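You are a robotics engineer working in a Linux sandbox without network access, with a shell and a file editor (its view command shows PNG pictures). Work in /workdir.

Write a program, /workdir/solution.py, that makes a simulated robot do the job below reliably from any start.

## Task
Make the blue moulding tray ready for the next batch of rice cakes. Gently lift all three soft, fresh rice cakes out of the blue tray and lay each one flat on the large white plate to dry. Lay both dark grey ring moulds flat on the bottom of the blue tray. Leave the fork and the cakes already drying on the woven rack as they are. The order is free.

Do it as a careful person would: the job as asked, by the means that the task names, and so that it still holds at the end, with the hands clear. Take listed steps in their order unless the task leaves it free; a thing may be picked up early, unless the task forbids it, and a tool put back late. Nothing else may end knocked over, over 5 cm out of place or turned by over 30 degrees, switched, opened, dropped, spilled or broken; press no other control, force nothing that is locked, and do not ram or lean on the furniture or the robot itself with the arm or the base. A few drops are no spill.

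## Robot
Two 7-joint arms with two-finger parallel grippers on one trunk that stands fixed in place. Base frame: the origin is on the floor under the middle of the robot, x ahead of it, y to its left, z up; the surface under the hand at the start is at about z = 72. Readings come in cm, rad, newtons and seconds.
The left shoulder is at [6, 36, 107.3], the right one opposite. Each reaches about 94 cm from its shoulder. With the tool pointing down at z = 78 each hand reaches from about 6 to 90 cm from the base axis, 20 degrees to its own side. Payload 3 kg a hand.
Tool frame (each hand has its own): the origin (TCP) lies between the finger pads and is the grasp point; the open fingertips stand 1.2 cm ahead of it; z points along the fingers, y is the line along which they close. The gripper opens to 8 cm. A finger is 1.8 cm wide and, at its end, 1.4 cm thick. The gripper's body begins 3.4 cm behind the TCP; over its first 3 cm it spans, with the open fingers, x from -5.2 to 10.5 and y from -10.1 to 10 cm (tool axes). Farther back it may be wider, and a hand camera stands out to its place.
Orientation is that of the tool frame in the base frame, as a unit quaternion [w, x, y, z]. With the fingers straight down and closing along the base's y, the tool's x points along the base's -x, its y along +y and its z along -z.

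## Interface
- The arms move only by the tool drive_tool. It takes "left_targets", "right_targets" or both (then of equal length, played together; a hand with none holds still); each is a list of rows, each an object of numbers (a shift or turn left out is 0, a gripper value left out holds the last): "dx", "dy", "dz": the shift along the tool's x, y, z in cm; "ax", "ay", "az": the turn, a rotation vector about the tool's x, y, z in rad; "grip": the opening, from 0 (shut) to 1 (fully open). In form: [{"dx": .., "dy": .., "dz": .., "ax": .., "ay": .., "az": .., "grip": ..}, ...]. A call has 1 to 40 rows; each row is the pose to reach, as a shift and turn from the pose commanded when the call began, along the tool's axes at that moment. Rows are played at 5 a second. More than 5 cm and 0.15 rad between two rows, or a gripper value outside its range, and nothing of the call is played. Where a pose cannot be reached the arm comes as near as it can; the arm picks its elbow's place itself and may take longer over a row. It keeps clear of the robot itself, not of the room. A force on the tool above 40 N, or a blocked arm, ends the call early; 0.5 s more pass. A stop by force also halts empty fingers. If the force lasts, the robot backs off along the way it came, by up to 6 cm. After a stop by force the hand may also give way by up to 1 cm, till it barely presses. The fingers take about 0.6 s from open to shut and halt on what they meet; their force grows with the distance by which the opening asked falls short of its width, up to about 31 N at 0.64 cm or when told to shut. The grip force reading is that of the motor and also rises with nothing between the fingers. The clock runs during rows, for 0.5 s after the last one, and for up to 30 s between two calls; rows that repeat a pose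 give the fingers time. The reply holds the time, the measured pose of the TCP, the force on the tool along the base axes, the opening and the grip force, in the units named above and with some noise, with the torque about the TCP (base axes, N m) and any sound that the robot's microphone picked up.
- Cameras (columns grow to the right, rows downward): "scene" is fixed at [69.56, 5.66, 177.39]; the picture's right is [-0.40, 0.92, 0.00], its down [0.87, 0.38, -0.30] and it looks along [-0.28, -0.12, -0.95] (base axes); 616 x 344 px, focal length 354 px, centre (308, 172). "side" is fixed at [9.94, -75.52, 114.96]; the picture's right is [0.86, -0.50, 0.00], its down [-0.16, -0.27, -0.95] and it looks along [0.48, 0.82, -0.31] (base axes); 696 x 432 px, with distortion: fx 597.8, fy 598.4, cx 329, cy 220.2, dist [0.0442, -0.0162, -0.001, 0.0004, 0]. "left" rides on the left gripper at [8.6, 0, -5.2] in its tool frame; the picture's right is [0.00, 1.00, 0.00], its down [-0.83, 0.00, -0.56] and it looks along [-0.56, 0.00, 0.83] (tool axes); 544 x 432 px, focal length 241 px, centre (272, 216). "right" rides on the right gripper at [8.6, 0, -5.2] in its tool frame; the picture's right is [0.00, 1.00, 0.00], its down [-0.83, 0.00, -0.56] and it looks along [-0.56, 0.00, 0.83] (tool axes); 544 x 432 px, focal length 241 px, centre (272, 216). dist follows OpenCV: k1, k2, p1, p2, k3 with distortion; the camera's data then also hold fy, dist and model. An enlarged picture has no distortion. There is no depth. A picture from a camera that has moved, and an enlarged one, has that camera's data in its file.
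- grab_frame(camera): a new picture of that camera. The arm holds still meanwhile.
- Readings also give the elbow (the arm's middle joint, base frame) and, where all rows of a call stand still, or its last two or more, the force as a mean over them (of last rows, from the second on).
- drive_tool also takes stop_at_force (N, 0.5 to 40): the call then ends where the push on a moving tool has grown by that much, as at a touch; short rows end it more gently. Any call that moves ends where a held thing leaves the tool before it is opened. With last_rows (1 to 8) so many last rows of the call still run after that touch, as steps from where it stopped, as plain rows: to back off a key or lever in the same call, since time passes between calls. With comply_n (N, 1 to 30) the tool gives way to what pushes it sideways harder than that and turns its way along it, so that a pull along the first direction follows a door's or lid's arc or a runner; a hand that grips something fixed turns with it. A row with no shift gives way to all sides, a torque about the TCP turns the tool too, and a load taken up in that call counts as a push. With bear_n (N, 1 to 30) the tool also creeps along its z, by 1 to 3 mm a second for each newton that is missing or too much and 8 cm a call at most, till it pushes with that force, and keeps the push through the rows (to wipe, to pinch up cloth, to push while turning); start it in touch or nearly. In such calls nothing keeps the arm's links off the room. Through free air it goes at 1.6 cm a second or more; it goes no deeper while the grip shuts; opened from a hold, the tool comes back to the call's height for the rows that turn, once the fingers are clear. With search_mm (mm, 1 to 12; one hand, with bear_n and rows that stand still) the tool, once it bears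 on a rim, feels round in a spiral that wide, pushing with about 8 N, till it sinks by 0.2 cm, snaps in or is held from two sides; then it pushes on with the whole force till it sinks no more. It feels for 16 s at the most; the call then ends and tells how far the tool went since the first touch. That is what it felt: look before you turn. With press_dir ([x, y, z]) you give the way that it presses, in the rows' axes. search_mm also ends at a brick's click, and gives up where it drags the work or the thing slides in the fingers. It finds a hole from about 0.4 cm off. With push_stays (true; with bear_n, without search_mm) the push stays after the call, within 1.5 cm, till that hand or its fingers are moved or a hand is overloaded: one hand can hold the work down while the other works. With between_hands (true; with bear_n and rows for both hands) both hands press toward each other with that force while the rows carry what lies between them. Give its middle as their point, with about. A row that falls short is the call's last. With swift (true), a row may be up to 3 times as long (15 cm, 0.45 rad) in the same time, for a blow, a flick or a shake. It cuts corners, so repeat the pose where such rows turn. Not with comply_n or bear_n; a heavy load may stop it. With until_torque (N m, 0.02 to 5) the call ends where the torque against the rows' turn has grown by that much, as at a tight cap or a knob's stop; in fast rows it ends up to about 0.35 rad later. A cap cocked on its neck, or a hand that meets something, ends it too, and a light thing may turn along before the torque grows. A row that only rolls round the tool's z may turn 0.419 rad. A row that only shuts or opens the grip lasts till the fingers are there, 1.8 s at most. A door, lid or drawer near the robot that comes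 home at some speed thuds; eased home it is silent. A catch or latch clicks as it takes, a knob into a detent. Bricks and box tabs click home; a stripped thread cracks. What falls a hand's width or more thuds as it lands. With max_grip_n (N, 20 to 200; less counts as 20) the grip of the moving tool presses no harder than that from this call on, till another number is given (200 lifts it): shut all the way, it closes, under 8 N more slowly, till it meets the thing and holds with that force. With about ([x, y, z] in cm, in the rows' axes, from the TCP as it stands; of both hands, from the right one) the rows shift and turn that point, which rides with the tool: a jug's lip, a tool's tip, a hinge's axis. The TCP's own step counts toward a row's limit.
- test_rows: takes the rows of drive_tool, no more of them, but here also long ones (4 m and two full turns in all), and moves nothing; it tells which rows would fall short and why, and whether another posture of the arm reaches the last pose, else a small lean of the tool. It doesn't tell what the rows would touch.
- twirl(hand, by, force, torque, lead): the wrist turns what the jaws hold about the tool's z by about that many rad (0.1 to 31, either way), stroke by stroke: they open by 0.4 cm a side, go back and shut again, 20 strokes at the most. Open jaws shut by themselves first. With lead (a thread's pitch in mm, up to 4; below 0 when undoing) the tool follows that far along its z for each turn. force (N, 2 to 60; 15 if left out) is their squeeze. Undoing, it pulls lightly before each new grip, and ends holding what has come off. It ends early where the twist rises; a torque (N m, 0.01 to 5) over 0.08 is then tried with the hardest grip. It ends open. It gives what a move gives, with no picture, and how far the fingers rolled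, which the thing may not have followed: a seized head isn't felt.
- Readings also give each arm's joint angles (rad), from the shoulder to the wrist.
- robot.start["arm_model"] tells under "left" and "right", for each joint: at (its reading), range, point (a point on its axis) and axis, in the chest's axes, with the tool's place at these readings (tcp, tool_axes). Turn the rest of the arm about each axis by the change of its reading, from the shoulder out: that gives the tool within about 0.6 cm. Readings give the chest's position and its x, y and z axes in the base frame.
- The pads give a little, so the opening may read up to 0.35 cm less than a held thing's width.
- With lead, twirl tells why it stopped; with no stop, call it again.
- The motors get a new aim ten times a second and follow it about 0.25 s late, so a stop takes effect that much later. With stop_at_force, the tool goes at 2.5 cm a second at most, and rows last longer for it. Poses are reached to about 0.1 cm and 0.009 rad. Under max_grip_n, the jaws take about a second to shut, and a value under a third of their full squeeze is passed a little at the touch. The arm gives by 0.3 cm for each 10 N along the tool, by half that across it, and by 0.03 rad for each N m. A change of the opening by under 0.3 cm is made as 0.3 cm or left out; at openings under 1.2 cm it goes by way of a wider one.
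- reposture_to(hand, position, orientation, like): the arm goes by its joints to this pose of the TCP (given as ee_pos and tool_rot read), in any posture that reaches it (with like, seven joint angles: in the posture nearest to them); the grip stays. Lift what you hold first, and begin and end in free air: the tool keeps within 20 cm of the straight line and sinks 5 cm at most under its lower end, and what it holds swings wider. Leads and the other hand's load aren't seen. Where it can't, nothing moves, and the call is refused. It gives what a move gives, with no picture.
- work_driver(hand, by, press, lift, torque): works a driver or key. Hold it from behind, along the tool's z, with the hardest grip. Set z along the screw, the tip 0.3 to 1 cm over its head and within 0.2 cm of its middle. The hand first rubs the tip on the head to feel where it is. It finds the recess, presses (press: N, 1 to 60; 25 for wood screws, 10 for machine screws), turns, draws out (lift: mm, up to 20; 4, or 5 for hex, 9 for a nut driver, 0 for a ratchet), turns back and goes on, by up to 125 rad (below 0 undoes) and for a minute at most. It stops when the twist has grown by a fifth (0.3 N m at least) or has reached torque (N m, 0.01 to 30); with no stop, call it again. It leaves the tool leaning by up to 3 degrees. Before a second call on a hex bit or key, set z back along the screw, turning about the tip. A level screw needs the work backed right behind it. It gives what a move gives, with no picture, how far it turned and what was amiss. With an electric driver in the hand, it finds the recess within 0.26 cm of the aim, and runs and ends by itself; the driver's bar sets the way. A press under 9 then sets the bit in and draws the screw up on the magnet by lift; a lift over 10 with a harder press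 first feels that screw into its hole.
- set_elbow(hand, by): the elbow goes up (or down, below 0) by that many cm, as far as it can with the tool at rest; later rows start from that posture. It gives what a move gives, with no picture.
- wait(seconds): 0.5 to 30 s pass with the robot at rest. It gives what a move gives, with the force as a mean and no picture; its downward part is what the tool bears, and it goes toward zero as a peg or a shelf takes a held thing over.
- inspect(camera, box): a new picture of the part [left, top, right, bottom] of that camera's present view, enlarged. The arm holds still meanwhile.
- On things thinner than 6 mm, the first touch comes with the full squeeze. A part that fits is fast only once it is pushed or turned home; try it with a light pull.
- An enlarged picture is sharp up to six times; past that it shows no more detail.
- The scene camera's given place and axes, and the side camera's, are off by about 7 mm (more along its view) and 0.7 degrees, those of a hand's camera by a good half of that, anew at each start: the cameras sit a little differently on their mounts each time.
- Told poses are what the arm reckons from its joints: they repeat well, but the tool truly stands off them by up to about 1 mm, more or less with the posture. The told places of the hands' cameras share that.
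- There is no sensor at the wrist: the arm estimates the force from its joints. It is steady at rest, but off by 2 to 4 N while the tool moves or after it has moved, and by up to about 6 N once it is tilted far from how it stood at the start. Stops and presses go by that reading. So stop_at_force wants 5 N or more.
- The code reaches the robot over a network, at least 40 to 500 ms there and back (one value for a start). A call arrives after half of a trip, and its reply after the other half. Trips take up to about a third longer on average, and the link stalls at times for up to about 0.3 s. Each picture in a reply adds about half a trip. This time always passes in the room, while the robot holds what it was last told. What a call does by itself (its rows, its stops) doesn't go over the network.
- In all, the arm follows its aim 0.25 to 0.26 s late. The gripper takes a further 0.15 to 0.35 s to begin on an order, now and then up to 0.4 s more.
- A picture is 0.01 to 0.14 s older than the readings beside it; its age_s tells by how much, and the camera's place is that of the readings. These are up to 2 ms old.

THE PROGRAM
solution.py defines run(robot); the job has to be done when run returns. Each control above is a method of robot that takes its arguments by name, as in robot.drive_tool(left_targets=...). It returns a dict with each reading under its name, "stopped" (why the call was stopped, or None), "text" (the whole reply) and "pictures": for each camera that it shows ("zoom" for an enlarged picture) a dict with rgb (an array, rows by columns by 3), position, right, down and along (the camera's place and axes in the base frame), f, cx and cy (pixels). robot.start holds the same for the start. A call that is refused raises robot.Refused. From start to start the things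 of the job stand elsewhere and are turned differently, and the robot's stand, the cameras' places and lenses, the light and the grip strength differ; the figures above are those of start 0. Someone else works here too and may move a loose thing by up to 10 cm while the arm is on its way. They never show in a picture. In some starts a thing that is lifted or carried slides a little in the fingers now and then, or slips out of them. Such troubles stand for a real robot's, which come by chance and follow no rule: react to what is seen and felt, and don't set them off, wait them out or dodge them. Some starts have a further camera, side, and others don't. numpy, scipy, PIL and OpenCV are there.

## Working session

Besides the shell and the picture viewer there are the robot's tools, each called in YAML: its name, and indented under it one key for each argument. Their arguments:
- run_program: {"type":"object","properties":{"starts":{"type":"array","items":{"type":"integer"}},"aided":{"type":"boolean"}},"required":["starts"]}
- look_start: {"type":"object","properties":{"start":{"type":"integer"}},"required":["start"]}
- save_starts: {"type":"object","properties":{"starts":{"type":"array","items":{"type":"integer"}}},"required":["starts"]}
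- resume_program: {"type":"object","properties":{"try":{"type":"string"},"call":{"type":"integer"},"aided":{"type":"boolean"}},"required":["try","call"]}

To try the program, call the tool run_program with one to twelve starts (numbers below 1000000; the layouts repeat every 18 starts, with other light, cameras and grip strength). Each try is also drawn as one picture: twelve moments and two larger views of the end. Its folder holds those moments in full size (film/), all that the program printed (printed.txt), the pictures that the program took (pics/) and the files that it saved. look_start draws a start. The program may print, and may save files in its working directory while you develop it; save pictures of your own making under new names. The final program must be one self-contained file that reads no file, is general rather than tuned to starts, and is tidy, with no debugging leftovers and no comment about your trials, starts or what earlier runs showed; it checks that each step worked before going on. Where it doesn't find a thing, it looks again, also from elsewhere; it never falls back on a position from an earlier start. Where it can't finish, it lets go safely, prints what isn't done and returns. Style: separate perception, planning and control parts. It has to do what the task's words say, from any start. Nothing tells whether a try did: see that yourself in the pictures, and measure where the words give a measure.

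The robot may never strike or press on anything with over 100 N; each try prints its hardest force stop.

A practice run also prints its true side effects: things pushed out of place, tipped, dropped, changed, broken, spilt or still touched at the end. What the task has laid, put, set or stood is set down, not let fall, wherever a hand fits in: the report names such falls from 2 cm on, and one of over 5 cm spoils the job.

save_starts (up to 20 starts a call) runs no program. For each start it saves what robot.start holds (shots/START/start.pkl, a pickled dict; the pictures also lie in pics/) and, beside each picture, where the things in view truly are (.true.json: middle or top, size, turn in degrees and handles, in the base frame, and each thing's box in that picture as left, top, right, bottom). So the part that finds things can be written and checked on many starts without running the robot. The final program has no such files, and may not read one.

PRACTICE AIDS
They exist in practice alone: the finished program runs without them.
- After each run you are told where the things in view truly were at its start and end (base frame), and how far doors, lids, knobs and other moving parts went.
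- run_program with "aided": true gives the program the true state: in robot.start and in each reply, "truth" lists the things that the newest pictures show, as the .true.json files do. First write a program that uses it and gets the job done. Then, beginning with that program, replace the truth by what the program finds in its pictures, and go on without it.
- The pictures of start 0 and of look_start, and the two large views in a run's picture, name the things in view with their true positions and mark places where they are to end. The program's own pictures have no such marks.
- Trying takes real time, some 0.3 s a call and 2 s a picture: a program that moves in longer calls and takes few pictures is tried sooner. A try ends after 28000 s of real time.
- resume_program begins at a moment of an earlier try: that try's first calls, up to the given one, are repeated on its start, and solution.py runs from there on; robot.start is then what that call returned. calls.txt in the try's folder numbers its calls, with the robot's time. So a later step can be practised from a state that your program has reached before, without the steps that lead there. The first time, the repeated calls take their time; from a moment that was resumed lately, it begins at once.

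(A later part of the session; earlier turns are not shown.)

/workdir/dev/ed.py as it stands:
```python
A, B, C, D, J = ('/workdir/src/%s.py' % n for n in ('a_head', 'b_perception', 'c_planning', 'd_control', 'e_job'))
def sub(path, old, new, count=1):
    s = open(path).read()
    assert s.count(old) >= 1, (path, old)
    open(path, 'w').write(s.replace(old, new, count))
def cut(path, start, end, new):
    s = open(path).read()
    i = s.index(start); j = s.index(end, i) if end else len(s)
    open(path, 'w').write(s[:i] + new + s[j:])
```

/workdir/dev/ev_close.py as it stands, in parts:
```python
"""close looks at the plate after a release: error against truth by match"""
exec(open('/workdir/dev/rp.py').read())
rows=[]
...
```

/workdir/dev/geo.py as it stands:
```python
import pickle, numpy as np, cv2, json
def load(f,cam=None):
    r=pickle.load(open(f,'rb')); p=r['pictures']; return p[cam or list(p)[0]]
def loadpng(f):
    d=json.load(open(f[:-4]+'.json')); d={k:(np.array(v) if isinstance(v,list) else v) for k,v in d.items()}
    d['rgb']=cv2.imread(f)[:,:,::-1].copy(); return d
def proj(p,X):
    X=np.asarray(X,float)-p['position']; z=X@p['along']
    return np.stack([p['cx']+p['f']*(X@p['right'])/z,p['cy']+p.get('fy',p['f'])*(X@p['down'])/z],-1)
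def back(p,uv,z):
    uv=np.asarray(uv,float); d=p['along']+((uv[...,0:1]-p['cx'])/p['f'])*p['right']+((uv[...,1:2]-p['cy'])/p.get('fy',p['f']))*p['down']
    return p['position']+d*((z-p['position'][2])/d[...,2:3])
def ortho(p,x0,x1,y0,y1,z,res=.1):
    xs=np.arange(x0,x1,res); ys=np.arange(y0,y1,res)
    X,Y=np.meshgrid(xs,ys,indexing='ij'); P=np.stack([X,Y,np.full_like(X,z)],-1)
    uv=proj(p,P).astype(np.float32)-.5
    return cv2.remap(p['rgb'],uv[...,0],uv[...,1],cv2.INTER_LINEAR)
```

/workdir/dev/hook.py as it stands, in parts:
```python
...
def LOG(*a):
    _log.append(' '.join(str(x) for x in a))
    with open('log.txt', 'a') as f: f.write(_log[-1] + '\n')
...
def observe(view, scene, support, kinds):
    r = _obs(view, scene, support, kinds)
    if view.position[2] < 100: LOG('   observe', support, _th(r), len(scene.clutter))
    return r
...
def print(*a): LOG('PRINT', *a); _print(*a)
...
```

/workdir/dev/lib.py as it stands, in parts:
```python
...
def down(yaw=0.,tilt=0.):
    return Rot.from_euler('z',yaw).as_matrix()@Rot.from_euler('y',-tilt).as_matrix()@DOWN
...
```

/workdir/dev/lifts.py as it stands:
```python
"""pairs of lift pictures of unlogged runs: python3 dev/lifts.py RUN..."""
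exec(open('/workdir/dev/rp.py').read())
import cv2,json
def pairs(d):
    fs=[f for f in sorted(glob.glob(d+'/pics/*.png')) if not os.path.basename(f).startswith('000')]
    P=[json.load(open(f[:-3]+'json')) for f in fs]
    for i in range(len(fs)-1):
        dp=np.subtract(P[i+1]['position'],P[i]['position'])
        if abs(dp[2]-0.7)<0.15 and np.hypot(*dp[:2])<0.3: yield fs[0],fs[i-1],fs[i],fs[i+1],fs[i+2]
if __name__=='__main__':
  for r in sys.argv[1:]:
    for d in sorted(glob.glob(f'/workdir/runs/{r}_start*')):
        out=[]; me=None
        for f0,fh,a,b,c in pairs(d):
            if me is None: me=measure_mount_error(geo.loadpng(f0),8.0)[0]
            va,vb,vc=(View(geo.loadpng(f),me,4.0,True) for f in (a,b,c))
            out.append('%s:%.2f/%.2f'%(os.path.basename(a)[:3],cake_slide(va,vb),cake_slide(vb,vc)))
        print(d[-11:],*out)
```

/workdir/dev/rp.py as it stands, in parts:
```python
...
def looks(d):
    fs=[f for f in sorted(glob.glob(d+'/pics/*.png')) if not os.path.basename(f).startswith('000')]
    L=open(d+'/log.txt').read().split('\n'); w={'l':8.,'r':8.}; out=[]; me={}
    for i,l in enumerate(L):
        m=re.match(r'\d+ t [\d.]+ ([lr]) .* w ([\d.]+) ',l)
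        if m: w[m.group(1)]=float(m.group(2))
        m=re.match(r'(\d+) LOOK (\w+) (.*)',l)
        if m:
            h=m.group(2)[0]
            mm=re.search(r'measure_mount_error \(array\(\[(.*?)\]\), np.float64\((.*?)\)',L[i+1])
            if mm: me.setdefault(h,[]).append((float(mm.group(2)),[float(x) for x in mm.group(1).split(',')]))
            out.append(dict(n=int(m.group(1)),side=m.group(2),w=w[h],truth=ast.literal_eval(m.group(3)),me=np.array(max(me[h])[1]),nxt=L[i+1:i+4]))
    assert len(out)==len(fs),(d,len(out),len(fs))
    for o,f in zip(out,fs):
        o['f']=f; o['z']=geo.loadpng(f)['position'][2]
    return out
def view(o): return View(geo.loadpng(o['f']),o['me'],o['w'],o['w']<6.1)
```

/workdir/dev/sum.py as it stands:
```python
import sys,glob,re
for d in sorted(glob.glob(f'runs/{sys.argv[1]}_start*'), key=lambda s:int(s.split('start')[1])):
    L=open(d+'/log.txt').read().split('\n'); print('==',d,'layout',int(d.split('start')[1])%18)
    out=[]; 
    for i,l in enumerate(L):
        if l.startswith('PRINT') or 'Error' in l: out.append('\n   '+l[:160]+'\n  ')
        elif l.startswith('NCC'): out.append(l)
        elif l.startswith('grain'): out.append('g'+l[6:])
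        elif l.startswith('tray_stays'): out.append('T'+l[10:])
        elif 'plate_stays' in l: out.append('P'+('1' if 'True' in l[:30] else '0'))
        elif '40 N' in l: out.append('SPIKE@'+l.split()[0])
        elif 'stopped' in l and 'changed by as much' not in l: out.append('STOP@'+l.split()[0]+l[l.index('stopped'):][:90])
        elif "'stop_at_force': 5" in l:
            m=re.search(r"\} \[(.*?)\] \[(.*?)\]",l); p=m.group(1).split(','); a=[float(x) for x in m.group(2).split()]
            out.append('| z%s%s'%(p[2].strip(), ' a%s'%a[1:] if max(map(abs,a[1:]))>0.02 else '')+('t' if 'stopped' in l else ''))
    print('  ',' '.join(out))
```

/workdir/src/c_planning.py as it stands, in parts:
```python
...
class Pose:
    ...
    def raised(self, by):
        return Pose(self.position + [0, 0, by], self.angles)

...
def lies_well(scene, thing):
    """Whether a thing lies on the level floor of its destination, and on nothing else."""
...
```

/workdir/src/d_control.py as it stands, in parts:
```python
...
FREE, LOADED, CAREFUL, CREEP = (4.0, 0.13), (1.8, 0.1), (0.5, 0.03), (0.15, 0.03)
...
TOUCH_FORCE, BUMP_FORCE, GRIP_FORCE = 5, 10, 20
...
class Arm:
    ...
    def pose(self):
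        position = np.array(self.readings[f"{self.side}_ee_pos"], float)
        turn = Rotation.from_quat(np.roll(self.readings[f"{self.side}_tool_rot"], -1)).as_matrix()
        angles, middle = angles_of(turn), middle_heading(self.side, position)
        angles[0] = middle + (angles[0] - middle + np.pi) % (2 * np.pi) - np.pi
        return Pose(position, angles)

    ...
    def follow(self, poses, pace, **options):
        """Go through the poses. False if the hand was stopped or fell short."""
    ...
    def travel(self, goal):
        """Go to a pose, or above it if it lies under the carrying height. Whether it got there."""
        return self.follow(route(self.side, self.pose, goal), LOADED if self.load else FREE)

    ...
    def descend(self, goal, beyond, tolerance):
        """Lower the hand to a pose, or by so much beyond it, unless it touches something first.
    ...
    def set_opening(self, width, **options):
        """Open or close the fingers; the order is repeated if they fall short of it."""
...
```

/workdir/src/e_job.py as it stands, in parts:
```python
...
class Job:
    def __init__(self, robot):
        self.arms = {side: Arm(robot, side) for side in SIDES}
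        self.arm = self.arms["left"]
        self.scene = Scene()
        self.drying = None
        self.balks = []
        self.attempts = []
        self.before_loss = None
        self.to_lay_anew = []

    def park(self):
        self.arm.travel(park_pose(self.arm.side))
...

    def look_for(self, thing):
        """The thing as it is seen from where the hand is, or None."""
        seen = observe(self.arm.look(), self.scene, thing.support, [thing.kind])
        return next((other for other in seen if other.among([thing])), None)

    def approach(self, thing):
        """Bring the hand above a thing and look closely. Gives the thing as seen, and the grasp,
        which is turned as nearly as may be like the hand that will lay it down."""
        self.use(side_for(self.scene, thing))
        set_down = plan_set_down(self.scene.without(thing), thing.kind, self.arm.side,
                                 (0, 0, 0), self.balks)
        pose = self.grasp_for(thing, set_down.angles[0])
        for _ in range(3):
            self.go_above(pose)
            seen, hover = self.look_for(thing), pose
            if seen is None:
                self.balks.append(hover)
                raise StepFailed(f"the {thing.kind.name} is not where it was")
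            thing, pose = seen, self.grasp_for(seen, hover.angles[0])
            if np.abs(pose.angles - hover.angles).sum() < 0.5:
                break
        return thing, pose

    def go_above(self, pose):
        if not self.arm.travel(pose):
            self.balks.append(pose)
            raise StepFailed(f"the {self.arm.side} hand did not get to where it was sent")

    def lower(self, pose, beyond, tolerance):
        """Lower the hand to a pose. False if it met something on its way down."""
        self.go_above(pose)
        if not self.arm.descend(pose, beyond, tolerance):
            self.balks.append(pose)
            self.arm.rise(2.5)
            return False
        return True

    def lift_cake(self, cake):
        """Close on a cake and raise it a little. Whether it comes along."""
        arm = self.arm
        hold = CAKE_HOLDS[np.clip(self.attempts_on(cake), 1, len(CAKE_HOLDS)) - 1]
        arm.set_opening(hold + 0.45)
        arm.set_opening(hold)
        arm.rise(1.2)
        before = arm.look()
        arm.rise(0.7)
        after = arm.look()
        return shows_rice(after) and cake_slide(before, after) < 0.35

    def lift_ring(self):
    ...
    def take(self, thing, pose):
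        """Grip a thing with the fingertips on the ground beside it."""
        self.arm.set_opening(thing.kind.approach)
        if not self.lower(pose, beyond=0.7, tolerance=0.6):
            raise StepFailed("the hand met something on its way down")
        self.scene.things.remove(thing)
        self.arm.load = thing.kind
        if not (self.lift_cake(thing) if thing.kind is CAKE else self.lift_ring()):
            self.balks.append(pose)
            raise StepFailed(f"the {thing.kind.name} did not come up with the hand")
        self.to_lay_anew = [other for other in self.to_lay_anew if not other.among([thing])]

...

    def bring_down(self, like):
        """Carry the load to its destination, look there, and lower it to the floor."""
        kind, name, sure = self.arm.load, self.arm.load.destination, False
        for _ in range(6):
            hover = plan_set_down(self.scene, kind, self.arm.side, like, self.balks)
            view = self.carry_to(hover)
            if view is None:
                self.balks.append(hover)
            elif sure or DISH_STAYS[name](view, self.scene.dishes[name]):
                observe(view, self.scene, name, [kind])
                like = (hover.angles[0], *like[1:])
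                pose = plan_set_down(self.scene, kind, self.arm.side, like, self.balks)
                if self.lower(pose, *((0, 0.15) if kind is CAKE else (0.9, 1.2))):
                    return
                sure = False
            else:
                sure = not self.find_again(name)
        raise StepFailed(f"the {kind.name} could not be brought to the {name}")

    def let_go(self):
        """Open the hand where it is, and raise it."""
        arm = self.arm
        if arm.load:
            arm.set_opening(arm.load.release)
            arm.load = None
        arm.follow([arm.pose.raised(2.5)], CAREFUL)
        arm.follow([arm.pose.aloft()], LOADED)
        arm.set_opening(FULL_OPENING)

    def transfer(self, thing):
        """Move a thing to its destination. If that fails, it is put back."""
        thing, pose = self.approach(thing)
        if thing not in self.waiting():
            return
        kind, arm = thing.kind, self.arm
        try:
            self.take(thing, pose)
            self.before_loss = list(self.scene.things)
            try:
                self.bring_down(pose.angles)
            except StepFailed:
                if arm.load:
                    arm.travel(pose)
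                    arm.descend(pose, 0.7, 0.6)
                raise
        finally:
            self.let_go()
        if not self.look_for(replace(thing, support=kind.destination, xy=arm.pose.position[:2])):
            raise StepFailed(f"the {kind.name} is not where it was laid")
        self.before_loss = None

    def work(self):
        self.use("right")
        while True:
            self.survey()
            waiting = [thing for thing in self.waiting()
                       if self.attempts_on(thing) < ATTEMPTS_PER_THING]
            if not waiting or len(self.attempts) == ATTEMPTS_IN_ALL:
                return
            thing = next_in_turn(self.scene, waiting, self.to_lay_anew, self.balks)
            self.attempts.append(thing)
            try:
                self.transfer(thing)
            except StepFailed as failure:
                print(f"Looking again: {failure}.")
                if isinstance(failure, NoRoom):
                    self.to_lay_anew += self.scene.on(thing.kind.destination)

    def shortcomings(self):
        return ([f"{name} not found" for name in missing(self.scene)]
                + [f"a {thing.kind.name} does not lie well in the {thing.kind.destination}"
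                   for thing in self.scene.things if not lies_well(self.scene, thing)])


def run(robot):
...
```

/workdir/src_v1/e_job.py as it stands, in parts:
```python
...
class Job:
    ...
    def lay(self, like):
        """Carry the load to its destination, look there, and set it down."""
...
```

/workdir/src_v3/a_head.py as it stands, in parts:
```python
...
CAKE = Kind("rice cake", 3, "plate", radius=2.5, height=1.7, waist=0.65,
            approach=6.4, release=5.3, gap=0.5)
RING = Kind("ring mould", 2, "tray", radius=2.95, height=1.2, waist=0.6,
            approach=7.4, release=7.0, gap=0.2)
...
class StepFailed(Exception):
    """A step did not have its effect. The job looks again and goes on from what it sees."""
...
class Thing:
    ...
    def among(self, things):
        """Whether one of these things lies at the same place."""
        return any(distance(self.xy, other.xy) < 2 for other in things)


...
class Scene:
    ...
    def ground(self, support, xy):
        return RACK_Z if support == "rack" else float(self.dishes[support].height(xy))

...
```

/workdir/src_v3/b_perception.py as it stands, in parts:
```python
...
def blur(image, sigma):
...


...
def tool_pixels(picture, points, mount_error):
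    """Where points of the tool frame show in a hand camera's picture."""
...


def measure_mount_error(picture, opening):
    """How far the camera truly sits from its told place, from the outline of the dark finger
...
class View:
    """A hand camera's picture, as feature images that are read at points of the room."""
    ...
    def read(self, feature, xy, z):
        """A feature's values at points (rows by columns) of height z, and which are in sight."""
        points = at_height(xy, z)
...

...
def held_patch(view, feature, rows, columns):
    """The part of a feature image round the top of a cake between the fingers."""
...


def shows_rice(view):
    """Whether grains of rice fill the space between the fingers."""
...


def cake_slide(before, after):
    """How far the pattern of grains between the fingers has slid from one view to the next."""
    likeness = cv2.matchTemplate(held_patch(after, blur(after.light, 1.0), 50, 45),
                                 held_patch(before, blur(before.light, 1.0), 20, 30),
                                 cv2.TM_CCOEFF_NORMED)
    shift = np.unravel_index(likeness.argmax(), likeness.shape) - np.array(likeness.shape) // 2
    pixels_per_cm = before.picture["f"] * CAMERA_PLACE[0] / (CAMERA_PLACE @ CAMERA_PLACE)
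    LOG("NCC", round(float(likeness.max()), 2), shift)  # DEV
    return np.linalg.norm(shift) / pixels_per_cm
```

View /tmp/o.png

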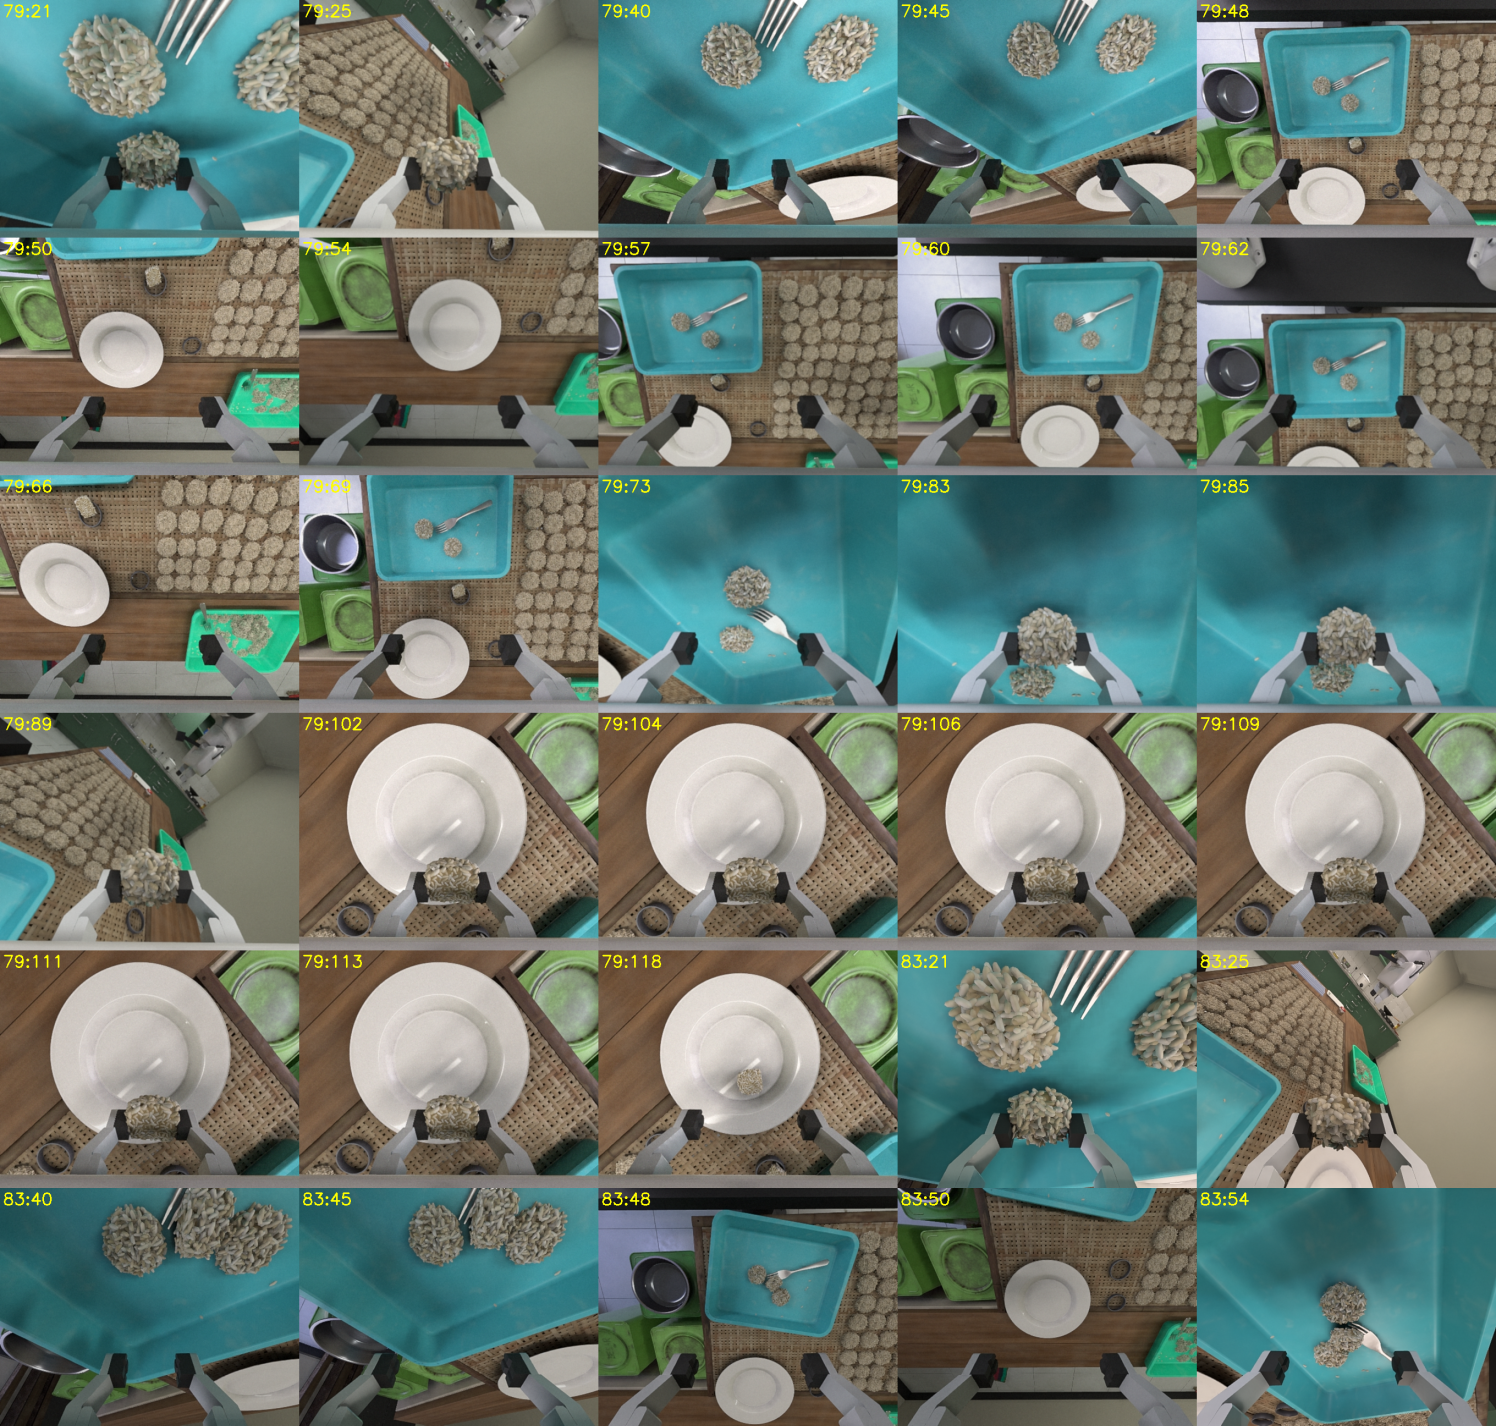

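```bash
cd /workdir && cat > dev/ev_under.py <<'EOF'
"""patches of held cakes right after the lift, tops and undersides"""
exec(open('/workdir/dev/lifts.py').read().split("if __name__")[0])
import pickle
out=[]
for d in sorted(glob.glob('/workdir/runs/01[01269]_start*')+glob.glob('/workdir/runs/02[0-6]_start*')+glob.glob('/workdir/runs/03*_start*')):
    mes={}
    try:
        for f0,fh,a,b,c in pairs(d):
            side='left' if 'left' in b else 'right'
            if side not in mes: mes[side]=measure_mount_error(geo.loadpng(fh),8.0)[0]
            va,vb=(View(geo.loadpng(f),mes[side],4.0,True) for f in (a,b))
            ok=shows_rice(vb) and cake_slide(va,vb)<0.35
            column,row=tool_pixels(vb.picture,np.array([0.4,0,0.1]),vb.mount_error).astype(int)
            out.append(dict(run=d[14:],n=int(os.path.basename(b)[:3]),ok=ok,rgb=vb.picture['rgb'][row-70:row+70,column-80:column+80].copy(),f=vb.picture['f'],hover=fh,me=mes[side],file=b))
    except Exception as e: print(d,e)
pickle.dump(out,open('/tmp/under.pkl','wb')); print(len(out),sum(o['ok'] for o in out))
ims=[]
for o in out:
    if o['run'][:3]>='030' or o['run']=='024_start91':
        im=o['rgb'][...,::-1].copy(); cv2.putText(im,f"{o['run'][1:3]}:{o['run'][9:]}:{o['n']}:{int(o['ok'])}",(2,14),0,0.5,(0,255,255),1); ims.append(im)
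while len(ims)%7: ims.append(ims[0]*0)
cv2.imwrite('/tmp/o.png',cv2.resize(np.vstack([np.hstack(ims[i:i+7]) for i in range(0,len(ims),7)]),None,fx=1.3,fy=1.3))
EOF
python3 dev/ev_under.py
```

```text
233 210
```

View /tmp/o.png

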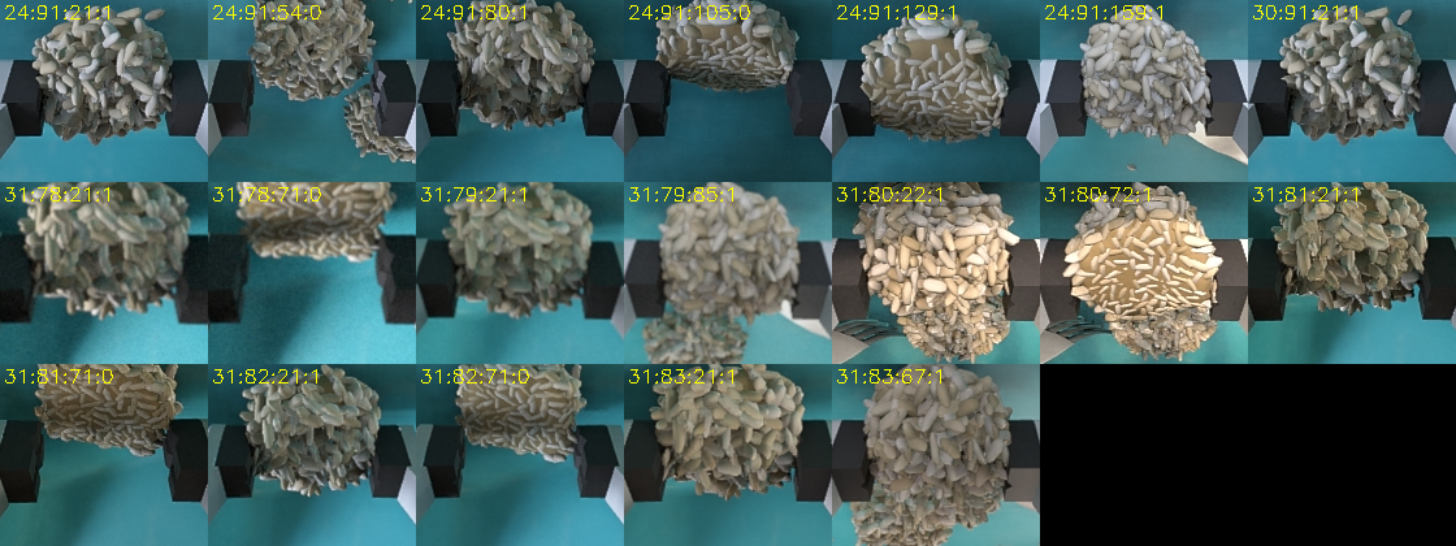

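```bash
cd /workdir && cat > dev/ev_under2.py <<'EOF'
exec(open('/workdir/dev/rp.py').read())
import pickle
out=[o for o in pickle.load(open('/tmp/under.pkl','rb')) if o['ok']]
under={('024_start91',129),('031_start80',72)}
for o in out: o['u']=(o['run'],o['n']) in under
# taker views
for d in sorted(glob.glob('/workdir/runs/03*_start*')):
    for o in looks(d):
        if o['side']=='left' and o['w']<4.2:
            v=view(o)
            if not shows_rice(v): continue
            column,row=tool_pixels(v.picture,np.array([0.4,0,0.1]),v.mount_error).astype(int)
            out.append(dict(run=d[14:],n=o['n'],u=not(d.endswith('031_start80') and o['n']>50),rgb=v.picture['rgb'][row-70:row+70,column-80:column+80].copy(),f=v.picture['f']))
pickle.dump(out,open('/tmp/under2.pkl','wb'))
ims=[]
for o in out:
    if o['u']:
        im=o['rgb'][...,::-1].copy(); cv2.putText(im,f"{o['run'][1:3]}:{o['run'][9:]}:{o['n']}",(2,14),0,0.5,(0,255,255),1); ims.append(im)
while len(ims)%7: ims.append(ims[0]*0)
cv2.imwrite('/tmp/o.png',cv2.resize(np.vstack([np.hstack(ims[i:i+7]) for i in range(0,len(ims),7)]),None,fx=1.3,fy=1.3))
EOF
python3 dev/ev_under2.py; cat > dev/ev_under3.py <<'EOF'
exec(open('/workdir/dev/rp.py').read())
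import pickle
out=pickle.load(open('/tmp/under2.pkl','rb'))
def feats(o):
    rgb=o['rgb']; light=np.log(blur(rgb.mean(2),0.6)+12); s=o['f']/241
    red,green,blue=np.moveaxis(np.log(blur(rgb,1.0)+12),2,0); cool=blue-red
    P=lambda a:a[70-25:70+20,80-32:80+32]
    B=lambda a,x,y:P(blur(a,x*s)-blur(a,y*s)) if x else P(a-blur(a,y*s))
    f={}
    f['fine/coarse']=B(light,0,1.5).std()/B(light,3,6).std()
    f['mid/coarse']=B(light,1,2).std()/B(light,3,6).std()
    f['mid/coarse2']=B(light,1,2).std()/B(light,2.5,4).std()
    f['mid/coarse3']=B(light,0.8,1.6).std()/B(light,4,8).std()
    h=B(light,0,4); f['skew']=((h-h.mean())**3).mean()/h.std()**3
    h=B(light,0,2.5); f['skew2']=((h-h.mean())**3).mean()/h.std()**3
    c=B(cool,0,4); h=B(light,0.8,4); f['slope']=(c*h).mean()/(h*h).mean(); f['corr']=np.corrcoef(c.ravel(),h.ravel())[0,1]
    f['coarse']=B(light,3,6).std()
    return f
F=[feats(o) for o in out]; u=np.array([o['u'] for o in out])
for k in F[0]:
    v=np.array([f[k] for f in F]); print(k,'top',np.percentile(v[~u],[0,1,50,99,100]),'under',np.round(v[u],2))
print([o['run'][4:]+':'+str(o['n']) for o in out if o['u']])
EOF
python3 dev/ev_under3.py
```

```text
Traceback (most recent call last):
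  File "/workdir/dev/ev_under2.py", line 8, in <module>
    for o in looks(d):
             ~~~~~^^^
  File "<string>", line 18, in looks
KeyError: 'l'
Traceback (most recent call last):
  File "/workdir/dev/ev_under3.py", line 3, in <module>
    out=pickle.load(open('/tmp/under2.pkl','rb'))
                    ~~~~^^^^^^^^^^^^^^^^^^^^^^^^
FileNotFoundError: [Errno 2] No such file or directory: '/tmp/under2.pkl'
```

View /tmp/o.png

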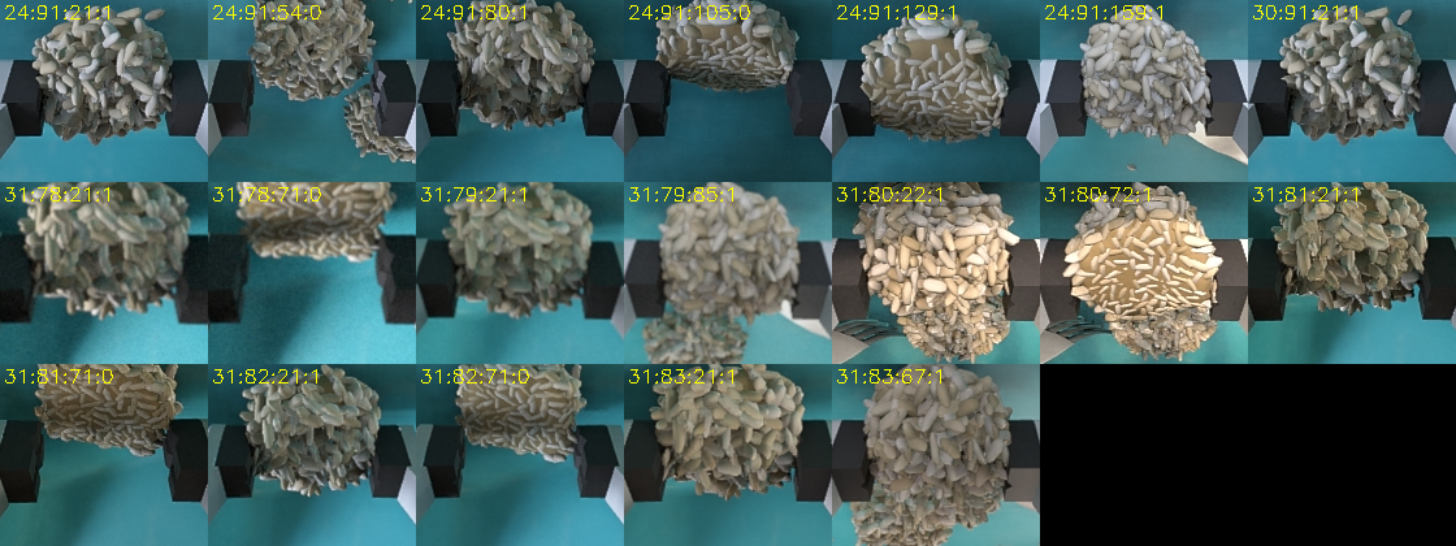

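```bash
cd /workdir && sed -i "s/me=np.array(max(me\[h\])\[1\])/me=np.array(max(me[h])[1]) if h in me else None/; s/^    return out$/    for o in out:\n        if o['me'] is None: o['me']=np.array(max(me[o['side'][0]])[1])\n    return out/" dev/rp.py && python3 dev/ev_under2.py && python3 dev/ev_under3.py
```

```text
fine/coarse top [0.6  0.68 1.1  1.94 2.05] under [2.59 3.51 2.09 2.94 2.54 3.13 2.19 1.58 1.56 1.56 1.54 1.5  1.51 3.23 2.14 2.28 2.16]
mid/coarse top [0.55 0.59 0.83 1.18 1.57] under [1.77 2.24 1.28 1.81 1.65 2.02 1.32 1.08 1.07 1.07 1.06 1.03 1.04 1.97 1.44 1.45 1.44]
mid/coarse2 top [0.83 0.89 1.12 1.53 1.88] under [1.97 2.47 1.74 2.04 2.16 2.28 1.89 1.61 1.6  1.6  1.58 1.55 1.56 2.17 1.87 1.95 1.91]
mid/coarse3 top [0.46 0.51 0.8  1.34 1.43] under [1.84 2.53 1.15 2.26 1.39 2.03 1.14 0.9  0.9  0.9  0.89 0.85 0.85 2.16 1.36 1.21 1.31]
skew top [-1.56 -1.22 -0.43  0.09  0.21] under [ 0.04  0.3  -0.34 -0.39  0.19  0.07  0.25 -0.06 -0.06 -0.09 -0.13 -0.08 -0.09  0.24 -0.11  0.09 -0.08]
skew2 top [-1.54 -1.18 -0.48  0.1   0.2 ] under [ 0.08  0.27 -0.31 -0.33  0.16  0.04  0.26 -0.1  -0.08 -0.12 -0.15 -0.1  -0.11  0.34 -0.06  0.11 -0.08]
slope top [-0.07 -0.05  0.07  0.32  0.47] under [0.4  0.6  0.25 0.37 0.43 0.49 0.34 0.47 0.47 0.47 0.47 0.47 0.47 0.37 0.51 0.46 0.53]
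corr top [-0.31 -0.21  0.34  0.81  0.85] under [0.91 0.91 0.69 0.9  0.91 0.93 0.82 0.87 0.87 0.88 0.87 0.88 0.88 0.78 0.88 0.92 0.91]
coarse top [0.03 0.05 0.09 0.13 0.14] under [0.04 0.03 0.06 0.04 0.04 0.03 0.05 0.05 0.05 0.05 0.05 0.05 0.05 0.04 0.03 0.04 0.03]
['start91:129', 'start80:72', 'start91:28', 'start91:31', 'start91:35', 'start91:38', 'start78:30', 'start79:78', 'start79:80', 'start79:82', 'start79:84', 'start79:86', 'start79:88', 'start80:29', 'start81:30', 'start82:30', 'start83:63']
```

View /tmp/o.png

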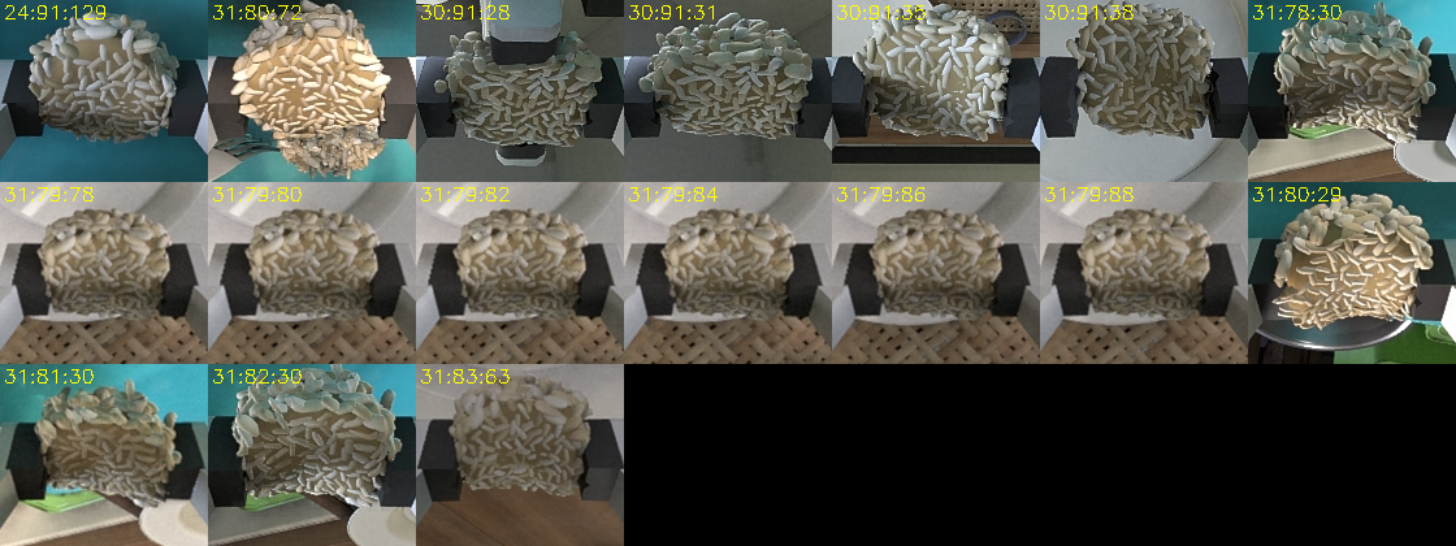

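```bash
cd /workdir && mkdir -p src_flip && cp src/* src_flip/ && cp src_v3/* src/ && cat >> dev/ev_under3.py <<'EOF'
def score(o,rows=20,cols=30):
    rgb=o['rgb']; light=np.log(blur(rgb.mean(2),0.6)+12)
    red,green,blue=np.moveaxis(np.log(blur(rgb,1.0)+12),2,0); cool=blue-red
    P=lambda a:a[70-rows:70+rows,80-cols:80+cols]
    return P(cool-blur(cool,3)).std()/P(blur(light,3)-blur(light,6)).std(), P(light-blur(light,1.5)).std()/P(blur(light,3)-blur(light,6)).std(), np.corrcoef(P(cool-blur(cool,3)).ravel(),P(light-blur(light,3)).ravel())[0,1]
S=np.array([score(o) for o in out])
for v in list(S.T)+[S[:,1]*S[:,2], S[:,0]*S[:,2]]: print('top',np.percentile(v[~u],[50,95,99,100]),'under',np.round(v[u],2))
EOF
python3 dev/ev_under3.py | tail -5
```

```text
top [0.35 0.56 0.73 1.35] under [1.37 2.36 1.02 1.37 1.27 1.81 0.86 1.08 1.09 1.08 1.06 1.02 1.04 1.89 1.46 1.25 1.34]
top [1.1  1.69 2.02 2.09] under [2.78 3.51 2.66 3.26 2.55 3.23 2.19 1.77 1.76 1.75 1.75 1.66 1.67 3.85 2.36 2.4  2.17]
top [0.36 0.65 0.77 0.84] under [0.86 0.87 0.79 0.84 0.85 0.88 0.76 0.86 0.85 0.86 0.85 0.86 0.86 0.75 0.86 0.86 0.86]
top [0.39 0.9  1.19 1.7 ] under [2.39 3.07 2.1  2.75 2.16 2.84 1.65 1.52 1.5  1.5  1.49 1.42 1.43 2.88 2.04 2.07 1.88]
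top [0.12 0.3  0.5  1.13] under [1.18 2.06 0.8  1.16 1.08 1.59 0.65 0.92 0.93 0.93 0.91 0.87 0.89 1.41 1.26 1.08 1.16]
```

```bash
cd /workdir && cat >> dev/ev_under3.py <<'EOF'
v=S[:,1]*S[:,2]; idx=[i for i in np.argsort(-v) if not u[i]][:7]; print([(out[i]['run'],out[i]['n'],round(float(v[i]),2)) for i in idx])
cv2.imwrite('/tmp/o.png',cv2.resize(np.hstack([out[i]['rgb'][...,::-1] for i in idx]),None,fx=1.3,fy=1.3))
EOF
python3 dev/ev_under3.py | tail -1; python3 dev/ev_close.py | cut -c1-900
```

```text
[('020_start62', 53, 1.7), ('011_start44', 22, 1.24), ('011_start44', 55, 1.19), ('023_start80', 92, 1.17), ('024_start92', 56, 1.15), ('031_start80', 22, 1.12), ('023_start81', 113, 1.11)]
far 2 106 missed 0 err p50/90/max [0.37 0.72 1.07] match p0/10/50 [0.65 0.77 0.9 ]
far 3 423 missed 4 err p50/90/max [0.29 0.55 1.31] match p0/10/50 [0.62 0.75 0.88]
near 2 30 missed 0 err p50/90/max [0.15 0.39 0.6 ] match p0/10/50 [0.85 0.91 0.96]
near 3 29 missed 0 err p50/90/max [0.15 0.32 0.46] match p0/10/50 [0.77 0.83 0.9 ]
[('011_start44', 53, 0.6, 0.85), ('026_start81', 80, 0.46, 0.83), ('026_start94', 80, 0.46, 0.88)]
```

View /tmp/o.png

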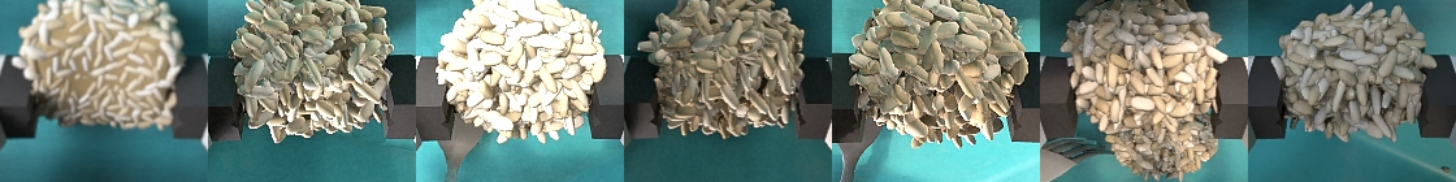

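```bash
cd /workdir && cat > dev/ev_appr.py <<'EOF'
"""close looks before a grasp: match and error of the target"""
import glob,re,ast,numpy as np
rows=[]
for d in sorted(glob.glob('/workdir/runs/01[0129]_*')+glob.glob('/workdir/runs/02[0126]_*')):
    try: L=open(d+'/log.txt').read().split('\n')
    except: continue
    for i,l in enumerate(L):
        if 'observe' in l and i+1<len(L) and 'plan_grasp' in L[i+1] and 'position' in L[i+1]:
            look=next(x for x in L[i::-1] if ' LOOK ' in x); T=ast.literal_eval(look[look.index('['):])
            ts=re.findall(r"\('(\w+)', '(\w+)', '\[(.*?)\]', ([\d.]+)\)",l)
            p=np.array([float(x) for x in re.search(r'array\(\[(.*?)\]',L[i+1]).group(1).split(',')])[:2]
            if not ts or not T: continue
            k,s,xy,m=min(ts,key=lambda t:np.linalg.norm(np.array(t[2].split(),float)-p)); xy=np.array(xy.split(),float)
            tr=[np.array(c[:2]) for n,c in T if n[:4]==('fres' if k=='rice' else 'ring')]
            if tr: rows.append((k,s,float(m),min(np.linalg.norm(t-xy) for t in tr),d[-11:],look.split()[0]))
for key in sorted({r[:2] for r in rows}):
    r=[x for x in rows if x[:2]==key]; print(key,len(r),'match',np.percentile([x[2] for x in r],[0,2,10,50]),'err',np.percentile([x[3] for x in r],[50,90,100]).round(2))
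    print('   ',[(x[2],round(x[3],2),x[4],x[5]) for x in sorted(r,key=lambda x:x[2])[:5]])
EOF
python3 dev/ev_appr.py
```

```text
('rice', 'plate') 17 match [0.83  0.846 0.892 0.94 ] err [0.37 0.71 0.74]
    [(0.83, np.float64(0.28), '019_start49', '118'), (0.88, np.float64(0.08), '020_start63', '81'), (0.9, np.float64(0.39), '020_start62', '70'), (0.92, np.float64(0.38), '019_start58', '163'), (0.92, np.float64(0.69), '020_start62', '55')]
('rice', 'rack') 2 match [0.79  0.793 0.805 0.865] err [0.51 0.6  0.63]
    [(0.79, np.float64(0.63), '019_start58', '51'), (0.94, np.float64(0.39), '020_start61', '45')]
('rice', 'tray') 115 match [0.88   0.9256 0.96   1.    ] err [0.14 0.34 0.71]
    [(0.88, np.float64(0.71), '020_start62', '31'), (0.9, np.float64(0.22), '011_start44', '59'), (0.92, np.float64(0.08), '026_start81', '60'), (0.94, np.float64(0.19), '019_start49', '92'), (0.96, np.float64(0.32), '010_start40', '7')]
('ring', 'rack') 78 match [0.83  0.94  0.974 1.   ] err [0.23 0.34 0.57]
    [(0.83, np.float64(0.05), '020_start64', '259'), (0.94, np.float64(0.3), '011_start42', '114'), (0.94, np.float64(0.34), '012_start49', '107'), (0.94, np.float64(0.21), '022_start77', '92'), (0.96, np.float64(0.33), '010_start39', '106')]
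('ring', 'tray') 15 match [0.79   0.7956 0.854  1.    ] err [0.3  0.5  0.55]
    [(0.79, np.float64(0.36), '019_start61', '319'), (0.81, np.float64(0.55), '020_start63', '173'), (0.92, np.float64(0.51), '020_start63', '171'), (1.0, np.float64(0.3), '011_start43', '112'), (1.0, np.float64(0.31), '011_start43', '135')]
```

```bash
cd /workdir && cat > /tmp/e1.py <<'EOF'
exec(open('/workdir/dev/ed.py').read())
sub(B,'''def cake_slide(before, after):''','''def shows_underside(view):
    """Whether a held cake is upside down. Its top is lumpy, while its underside is flat, with
    thin white grains in a tan ground."""
    fine, lumps, light, cool = (held_patch(view, feature, 20, 30).ravel() for feature in (
        view.light - blur(view.light, 1.5), blur(view.light, 3) - blur(view.light, 6),
        view.light - blur(view.light, 3), view.cool - blur(view.cool, 3)))
    LOG("under", round(float(fine.std() / lumps.std() * np.corrcoef(light, cool)[0, 1]), 2))  # DEV
    return fine.std() / lumps.std() * np.corrcoef(light, cool)[0, 1] > 1.4


def cake_slide(before, after):''')
sub(J,'''        self.to_lay_anew = []
''','''        self.to_lay_anew = []
        self.overturned = False
''')
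cut(J,'    def look_for(self, thing):','    def approach(','')
sub(J,'''            seen, hover = self.look_for(thing), pose
''','''            in_sight = observe(self.arm.look(), self.scene, thing.support, [thing.kind])
            seen, hover = next((other for other in in_sight if other.among([thing])), None), pose
''')
sub(J,'''        self.go_above(pose)
        if not self.arm.descend(pose, beyond, tolerance):''','''        if not self.arm.descend(pose, beyond, tolerance):''')
sub(J,'''        return shows_rice(after) and cake_slide(before, after) < 0.35
''','''        held = shows_rice(after) and cake_slide(before, after) < 0.35
        self.overturned |= held and shows_underside(after)
        return held
''')
sub(J,'''        self.arm.set_opening(thing.kind.approach)
''','''        self.arm.set_opening(thing.kind.approach)
        self.go_above(pose)
''')
sub(J,'''    def bring_down(self, like):''','''    def lay(self, pose, from_above):
        """Lower the load to a pose. False if it met something on its way down. Just short of the
        floor it must still sit in the fingers as it did in the view from above."""
        arm, kind = self.arm, self.arm.load
        self.go_above(pose)
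        arm.follow([pose.raised(2.0)], CAREFUL, stop_at_force=BUMP_FORCE)
        if (cake_slide(from_above, arm.look()) > 0.6 if kind is CAKE else arm.opening < RING.radius):
            raise StepFailed(f"the {kind.name} slipped on its way down")
        return self.lower(pose, *((0, 0.15) if kind is CAKE else (0.9, 1.2)))

    def bring_down(self, like):''')
sub(J,'''                if self.lower(pose, *((0, 0.15) if kind is CAKE else (0.9, 1.2))):
''','''                if self.lay(pose, view):
''')
sub(J,'''        kind, arm = thing.kind, self.arm
        try:''','''        try:''')
sub(J,'''                if arm.load:
                    arm.travel(pose)
                    arm.descend(pose, 0.7, 0.6)
''','''                if self.arm.load:
                    self.arm.travel(pose)
                    self.arm.descend(pose, 0.7, 0.6)
''')
cut(J,'        if not self.look_for(replace(','        self.before_loss = None\n\n    def work','')
sub(J,'''    def work(self):
''','''    def work(self):
        """Survey and move one thing, in turns. Each survey also checks the move before it: what
        does not lie well is taken again."""
''')
sub(J,'''                   for thing in self.scene.things if not lies_well(self.scene, thing)])
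''','''                   for thing in self.scene.things if not lies_well(self.scene, thing)]
                + (["a rice cake has fallen over and lies upside down"] if self.overturned else []))
''')
EOF
python3 /tmp/e1.py && diff src_v3/e_job.py src/e_job.py; dev/build.sh dev/hook.py; sed -i "s/elif l.startswith('NCC'): out.append(l)/elif l.startswith(('NCC','under')): out.append(l)/" dev/sum.py
```

```text
19a20
>         self.overturned = False
69,73d69
<     def look_for(self, thing):
<         """The thing as it is seen from where the hand is, or None."""
<         seen = observe(self.arm.look(), self.scene, thing.support, [thing.kind])
<         return next((other for other in seen if other.among([thing])), None)
< 
83c79,80
<             seen, hover = self.look_for(thing), pose
---
>             in_sight = observe(self.arm.look(), self.scene, thing.support, [thing.kind])
>             seen, hover = next((other for other in in_sight if other.among([thing])), None), pose
99d95
<         self.go_above(pose)
116c112,114
<         return shows_rice(after) and cake_slide(before, after) < 0.35
---
>         held = shows_rice(after) and cake_slide(before, after) < 0.35
>         self.overturned |= held and shows_underside(after)
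>         return held
133a132
>         self.go_above(pose)
167a167,176
>     def lay(self, pose, from_above):
>         """Lower the load to a pose. False if it met something on its way down. Just short of the
>         floor it must still sit in the fingers as it did in the view from above."""
>         arm, kind = self.arm, self.arm.load
>         self.go_above(pose)
>         arm.follow([pose.raised(2.0)], CAREFUL, stop_at_force=BUMP_FORCE)
>         if (cake_slide(from_above, arm.look()) > 0.6 if kind is CAKE else arm.opening < RING.radius):
>             raise StepFailed(f"the {kind.name} slipped on its way down")
>         return self.lower(pose, *((0, 0.15) if kind is CAKE else (0.9, 1.2)))
> 
180c189
<                 if self.lower(pose, *((0, 0.15) if kind is CAKE else (0.9, 1.2))):
---
>                 if self.lay(pose, view):
202d210
<         kind, arm = thing.kind, self.arm
209,211c217,219
<                 if arm.load:
<                     arm.travel(pose)
<                     arm.descend(pose, 0.7, 0.6)
---
>                 if self.arm.load:
>                     self.arm.travel(pose)
>                     self.arm.descend(pose, 0.7, 0.6)
215,216d222
<         if not self.look_for(replace(thing, support=kind.destination, xy=arm.pose.position[:2])):
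<             raise StepFailed(f"the {kind.name} is not where it was laid")
219a226,227
>         """Survey and move one thing, in turns. Each survey also checks the move before it: what
>         does not lie well is taken again."""
239c247,248
<                    for thing in self.scene.things if not lies_well(self.scene, thing)])
---
>                    for thing in self.scene.things if not lies_well(self.scene, thing)]
>                 + (["a rice cake has fallen over and lies upside down"] if self.overturned else []))
1329 solution.py
```

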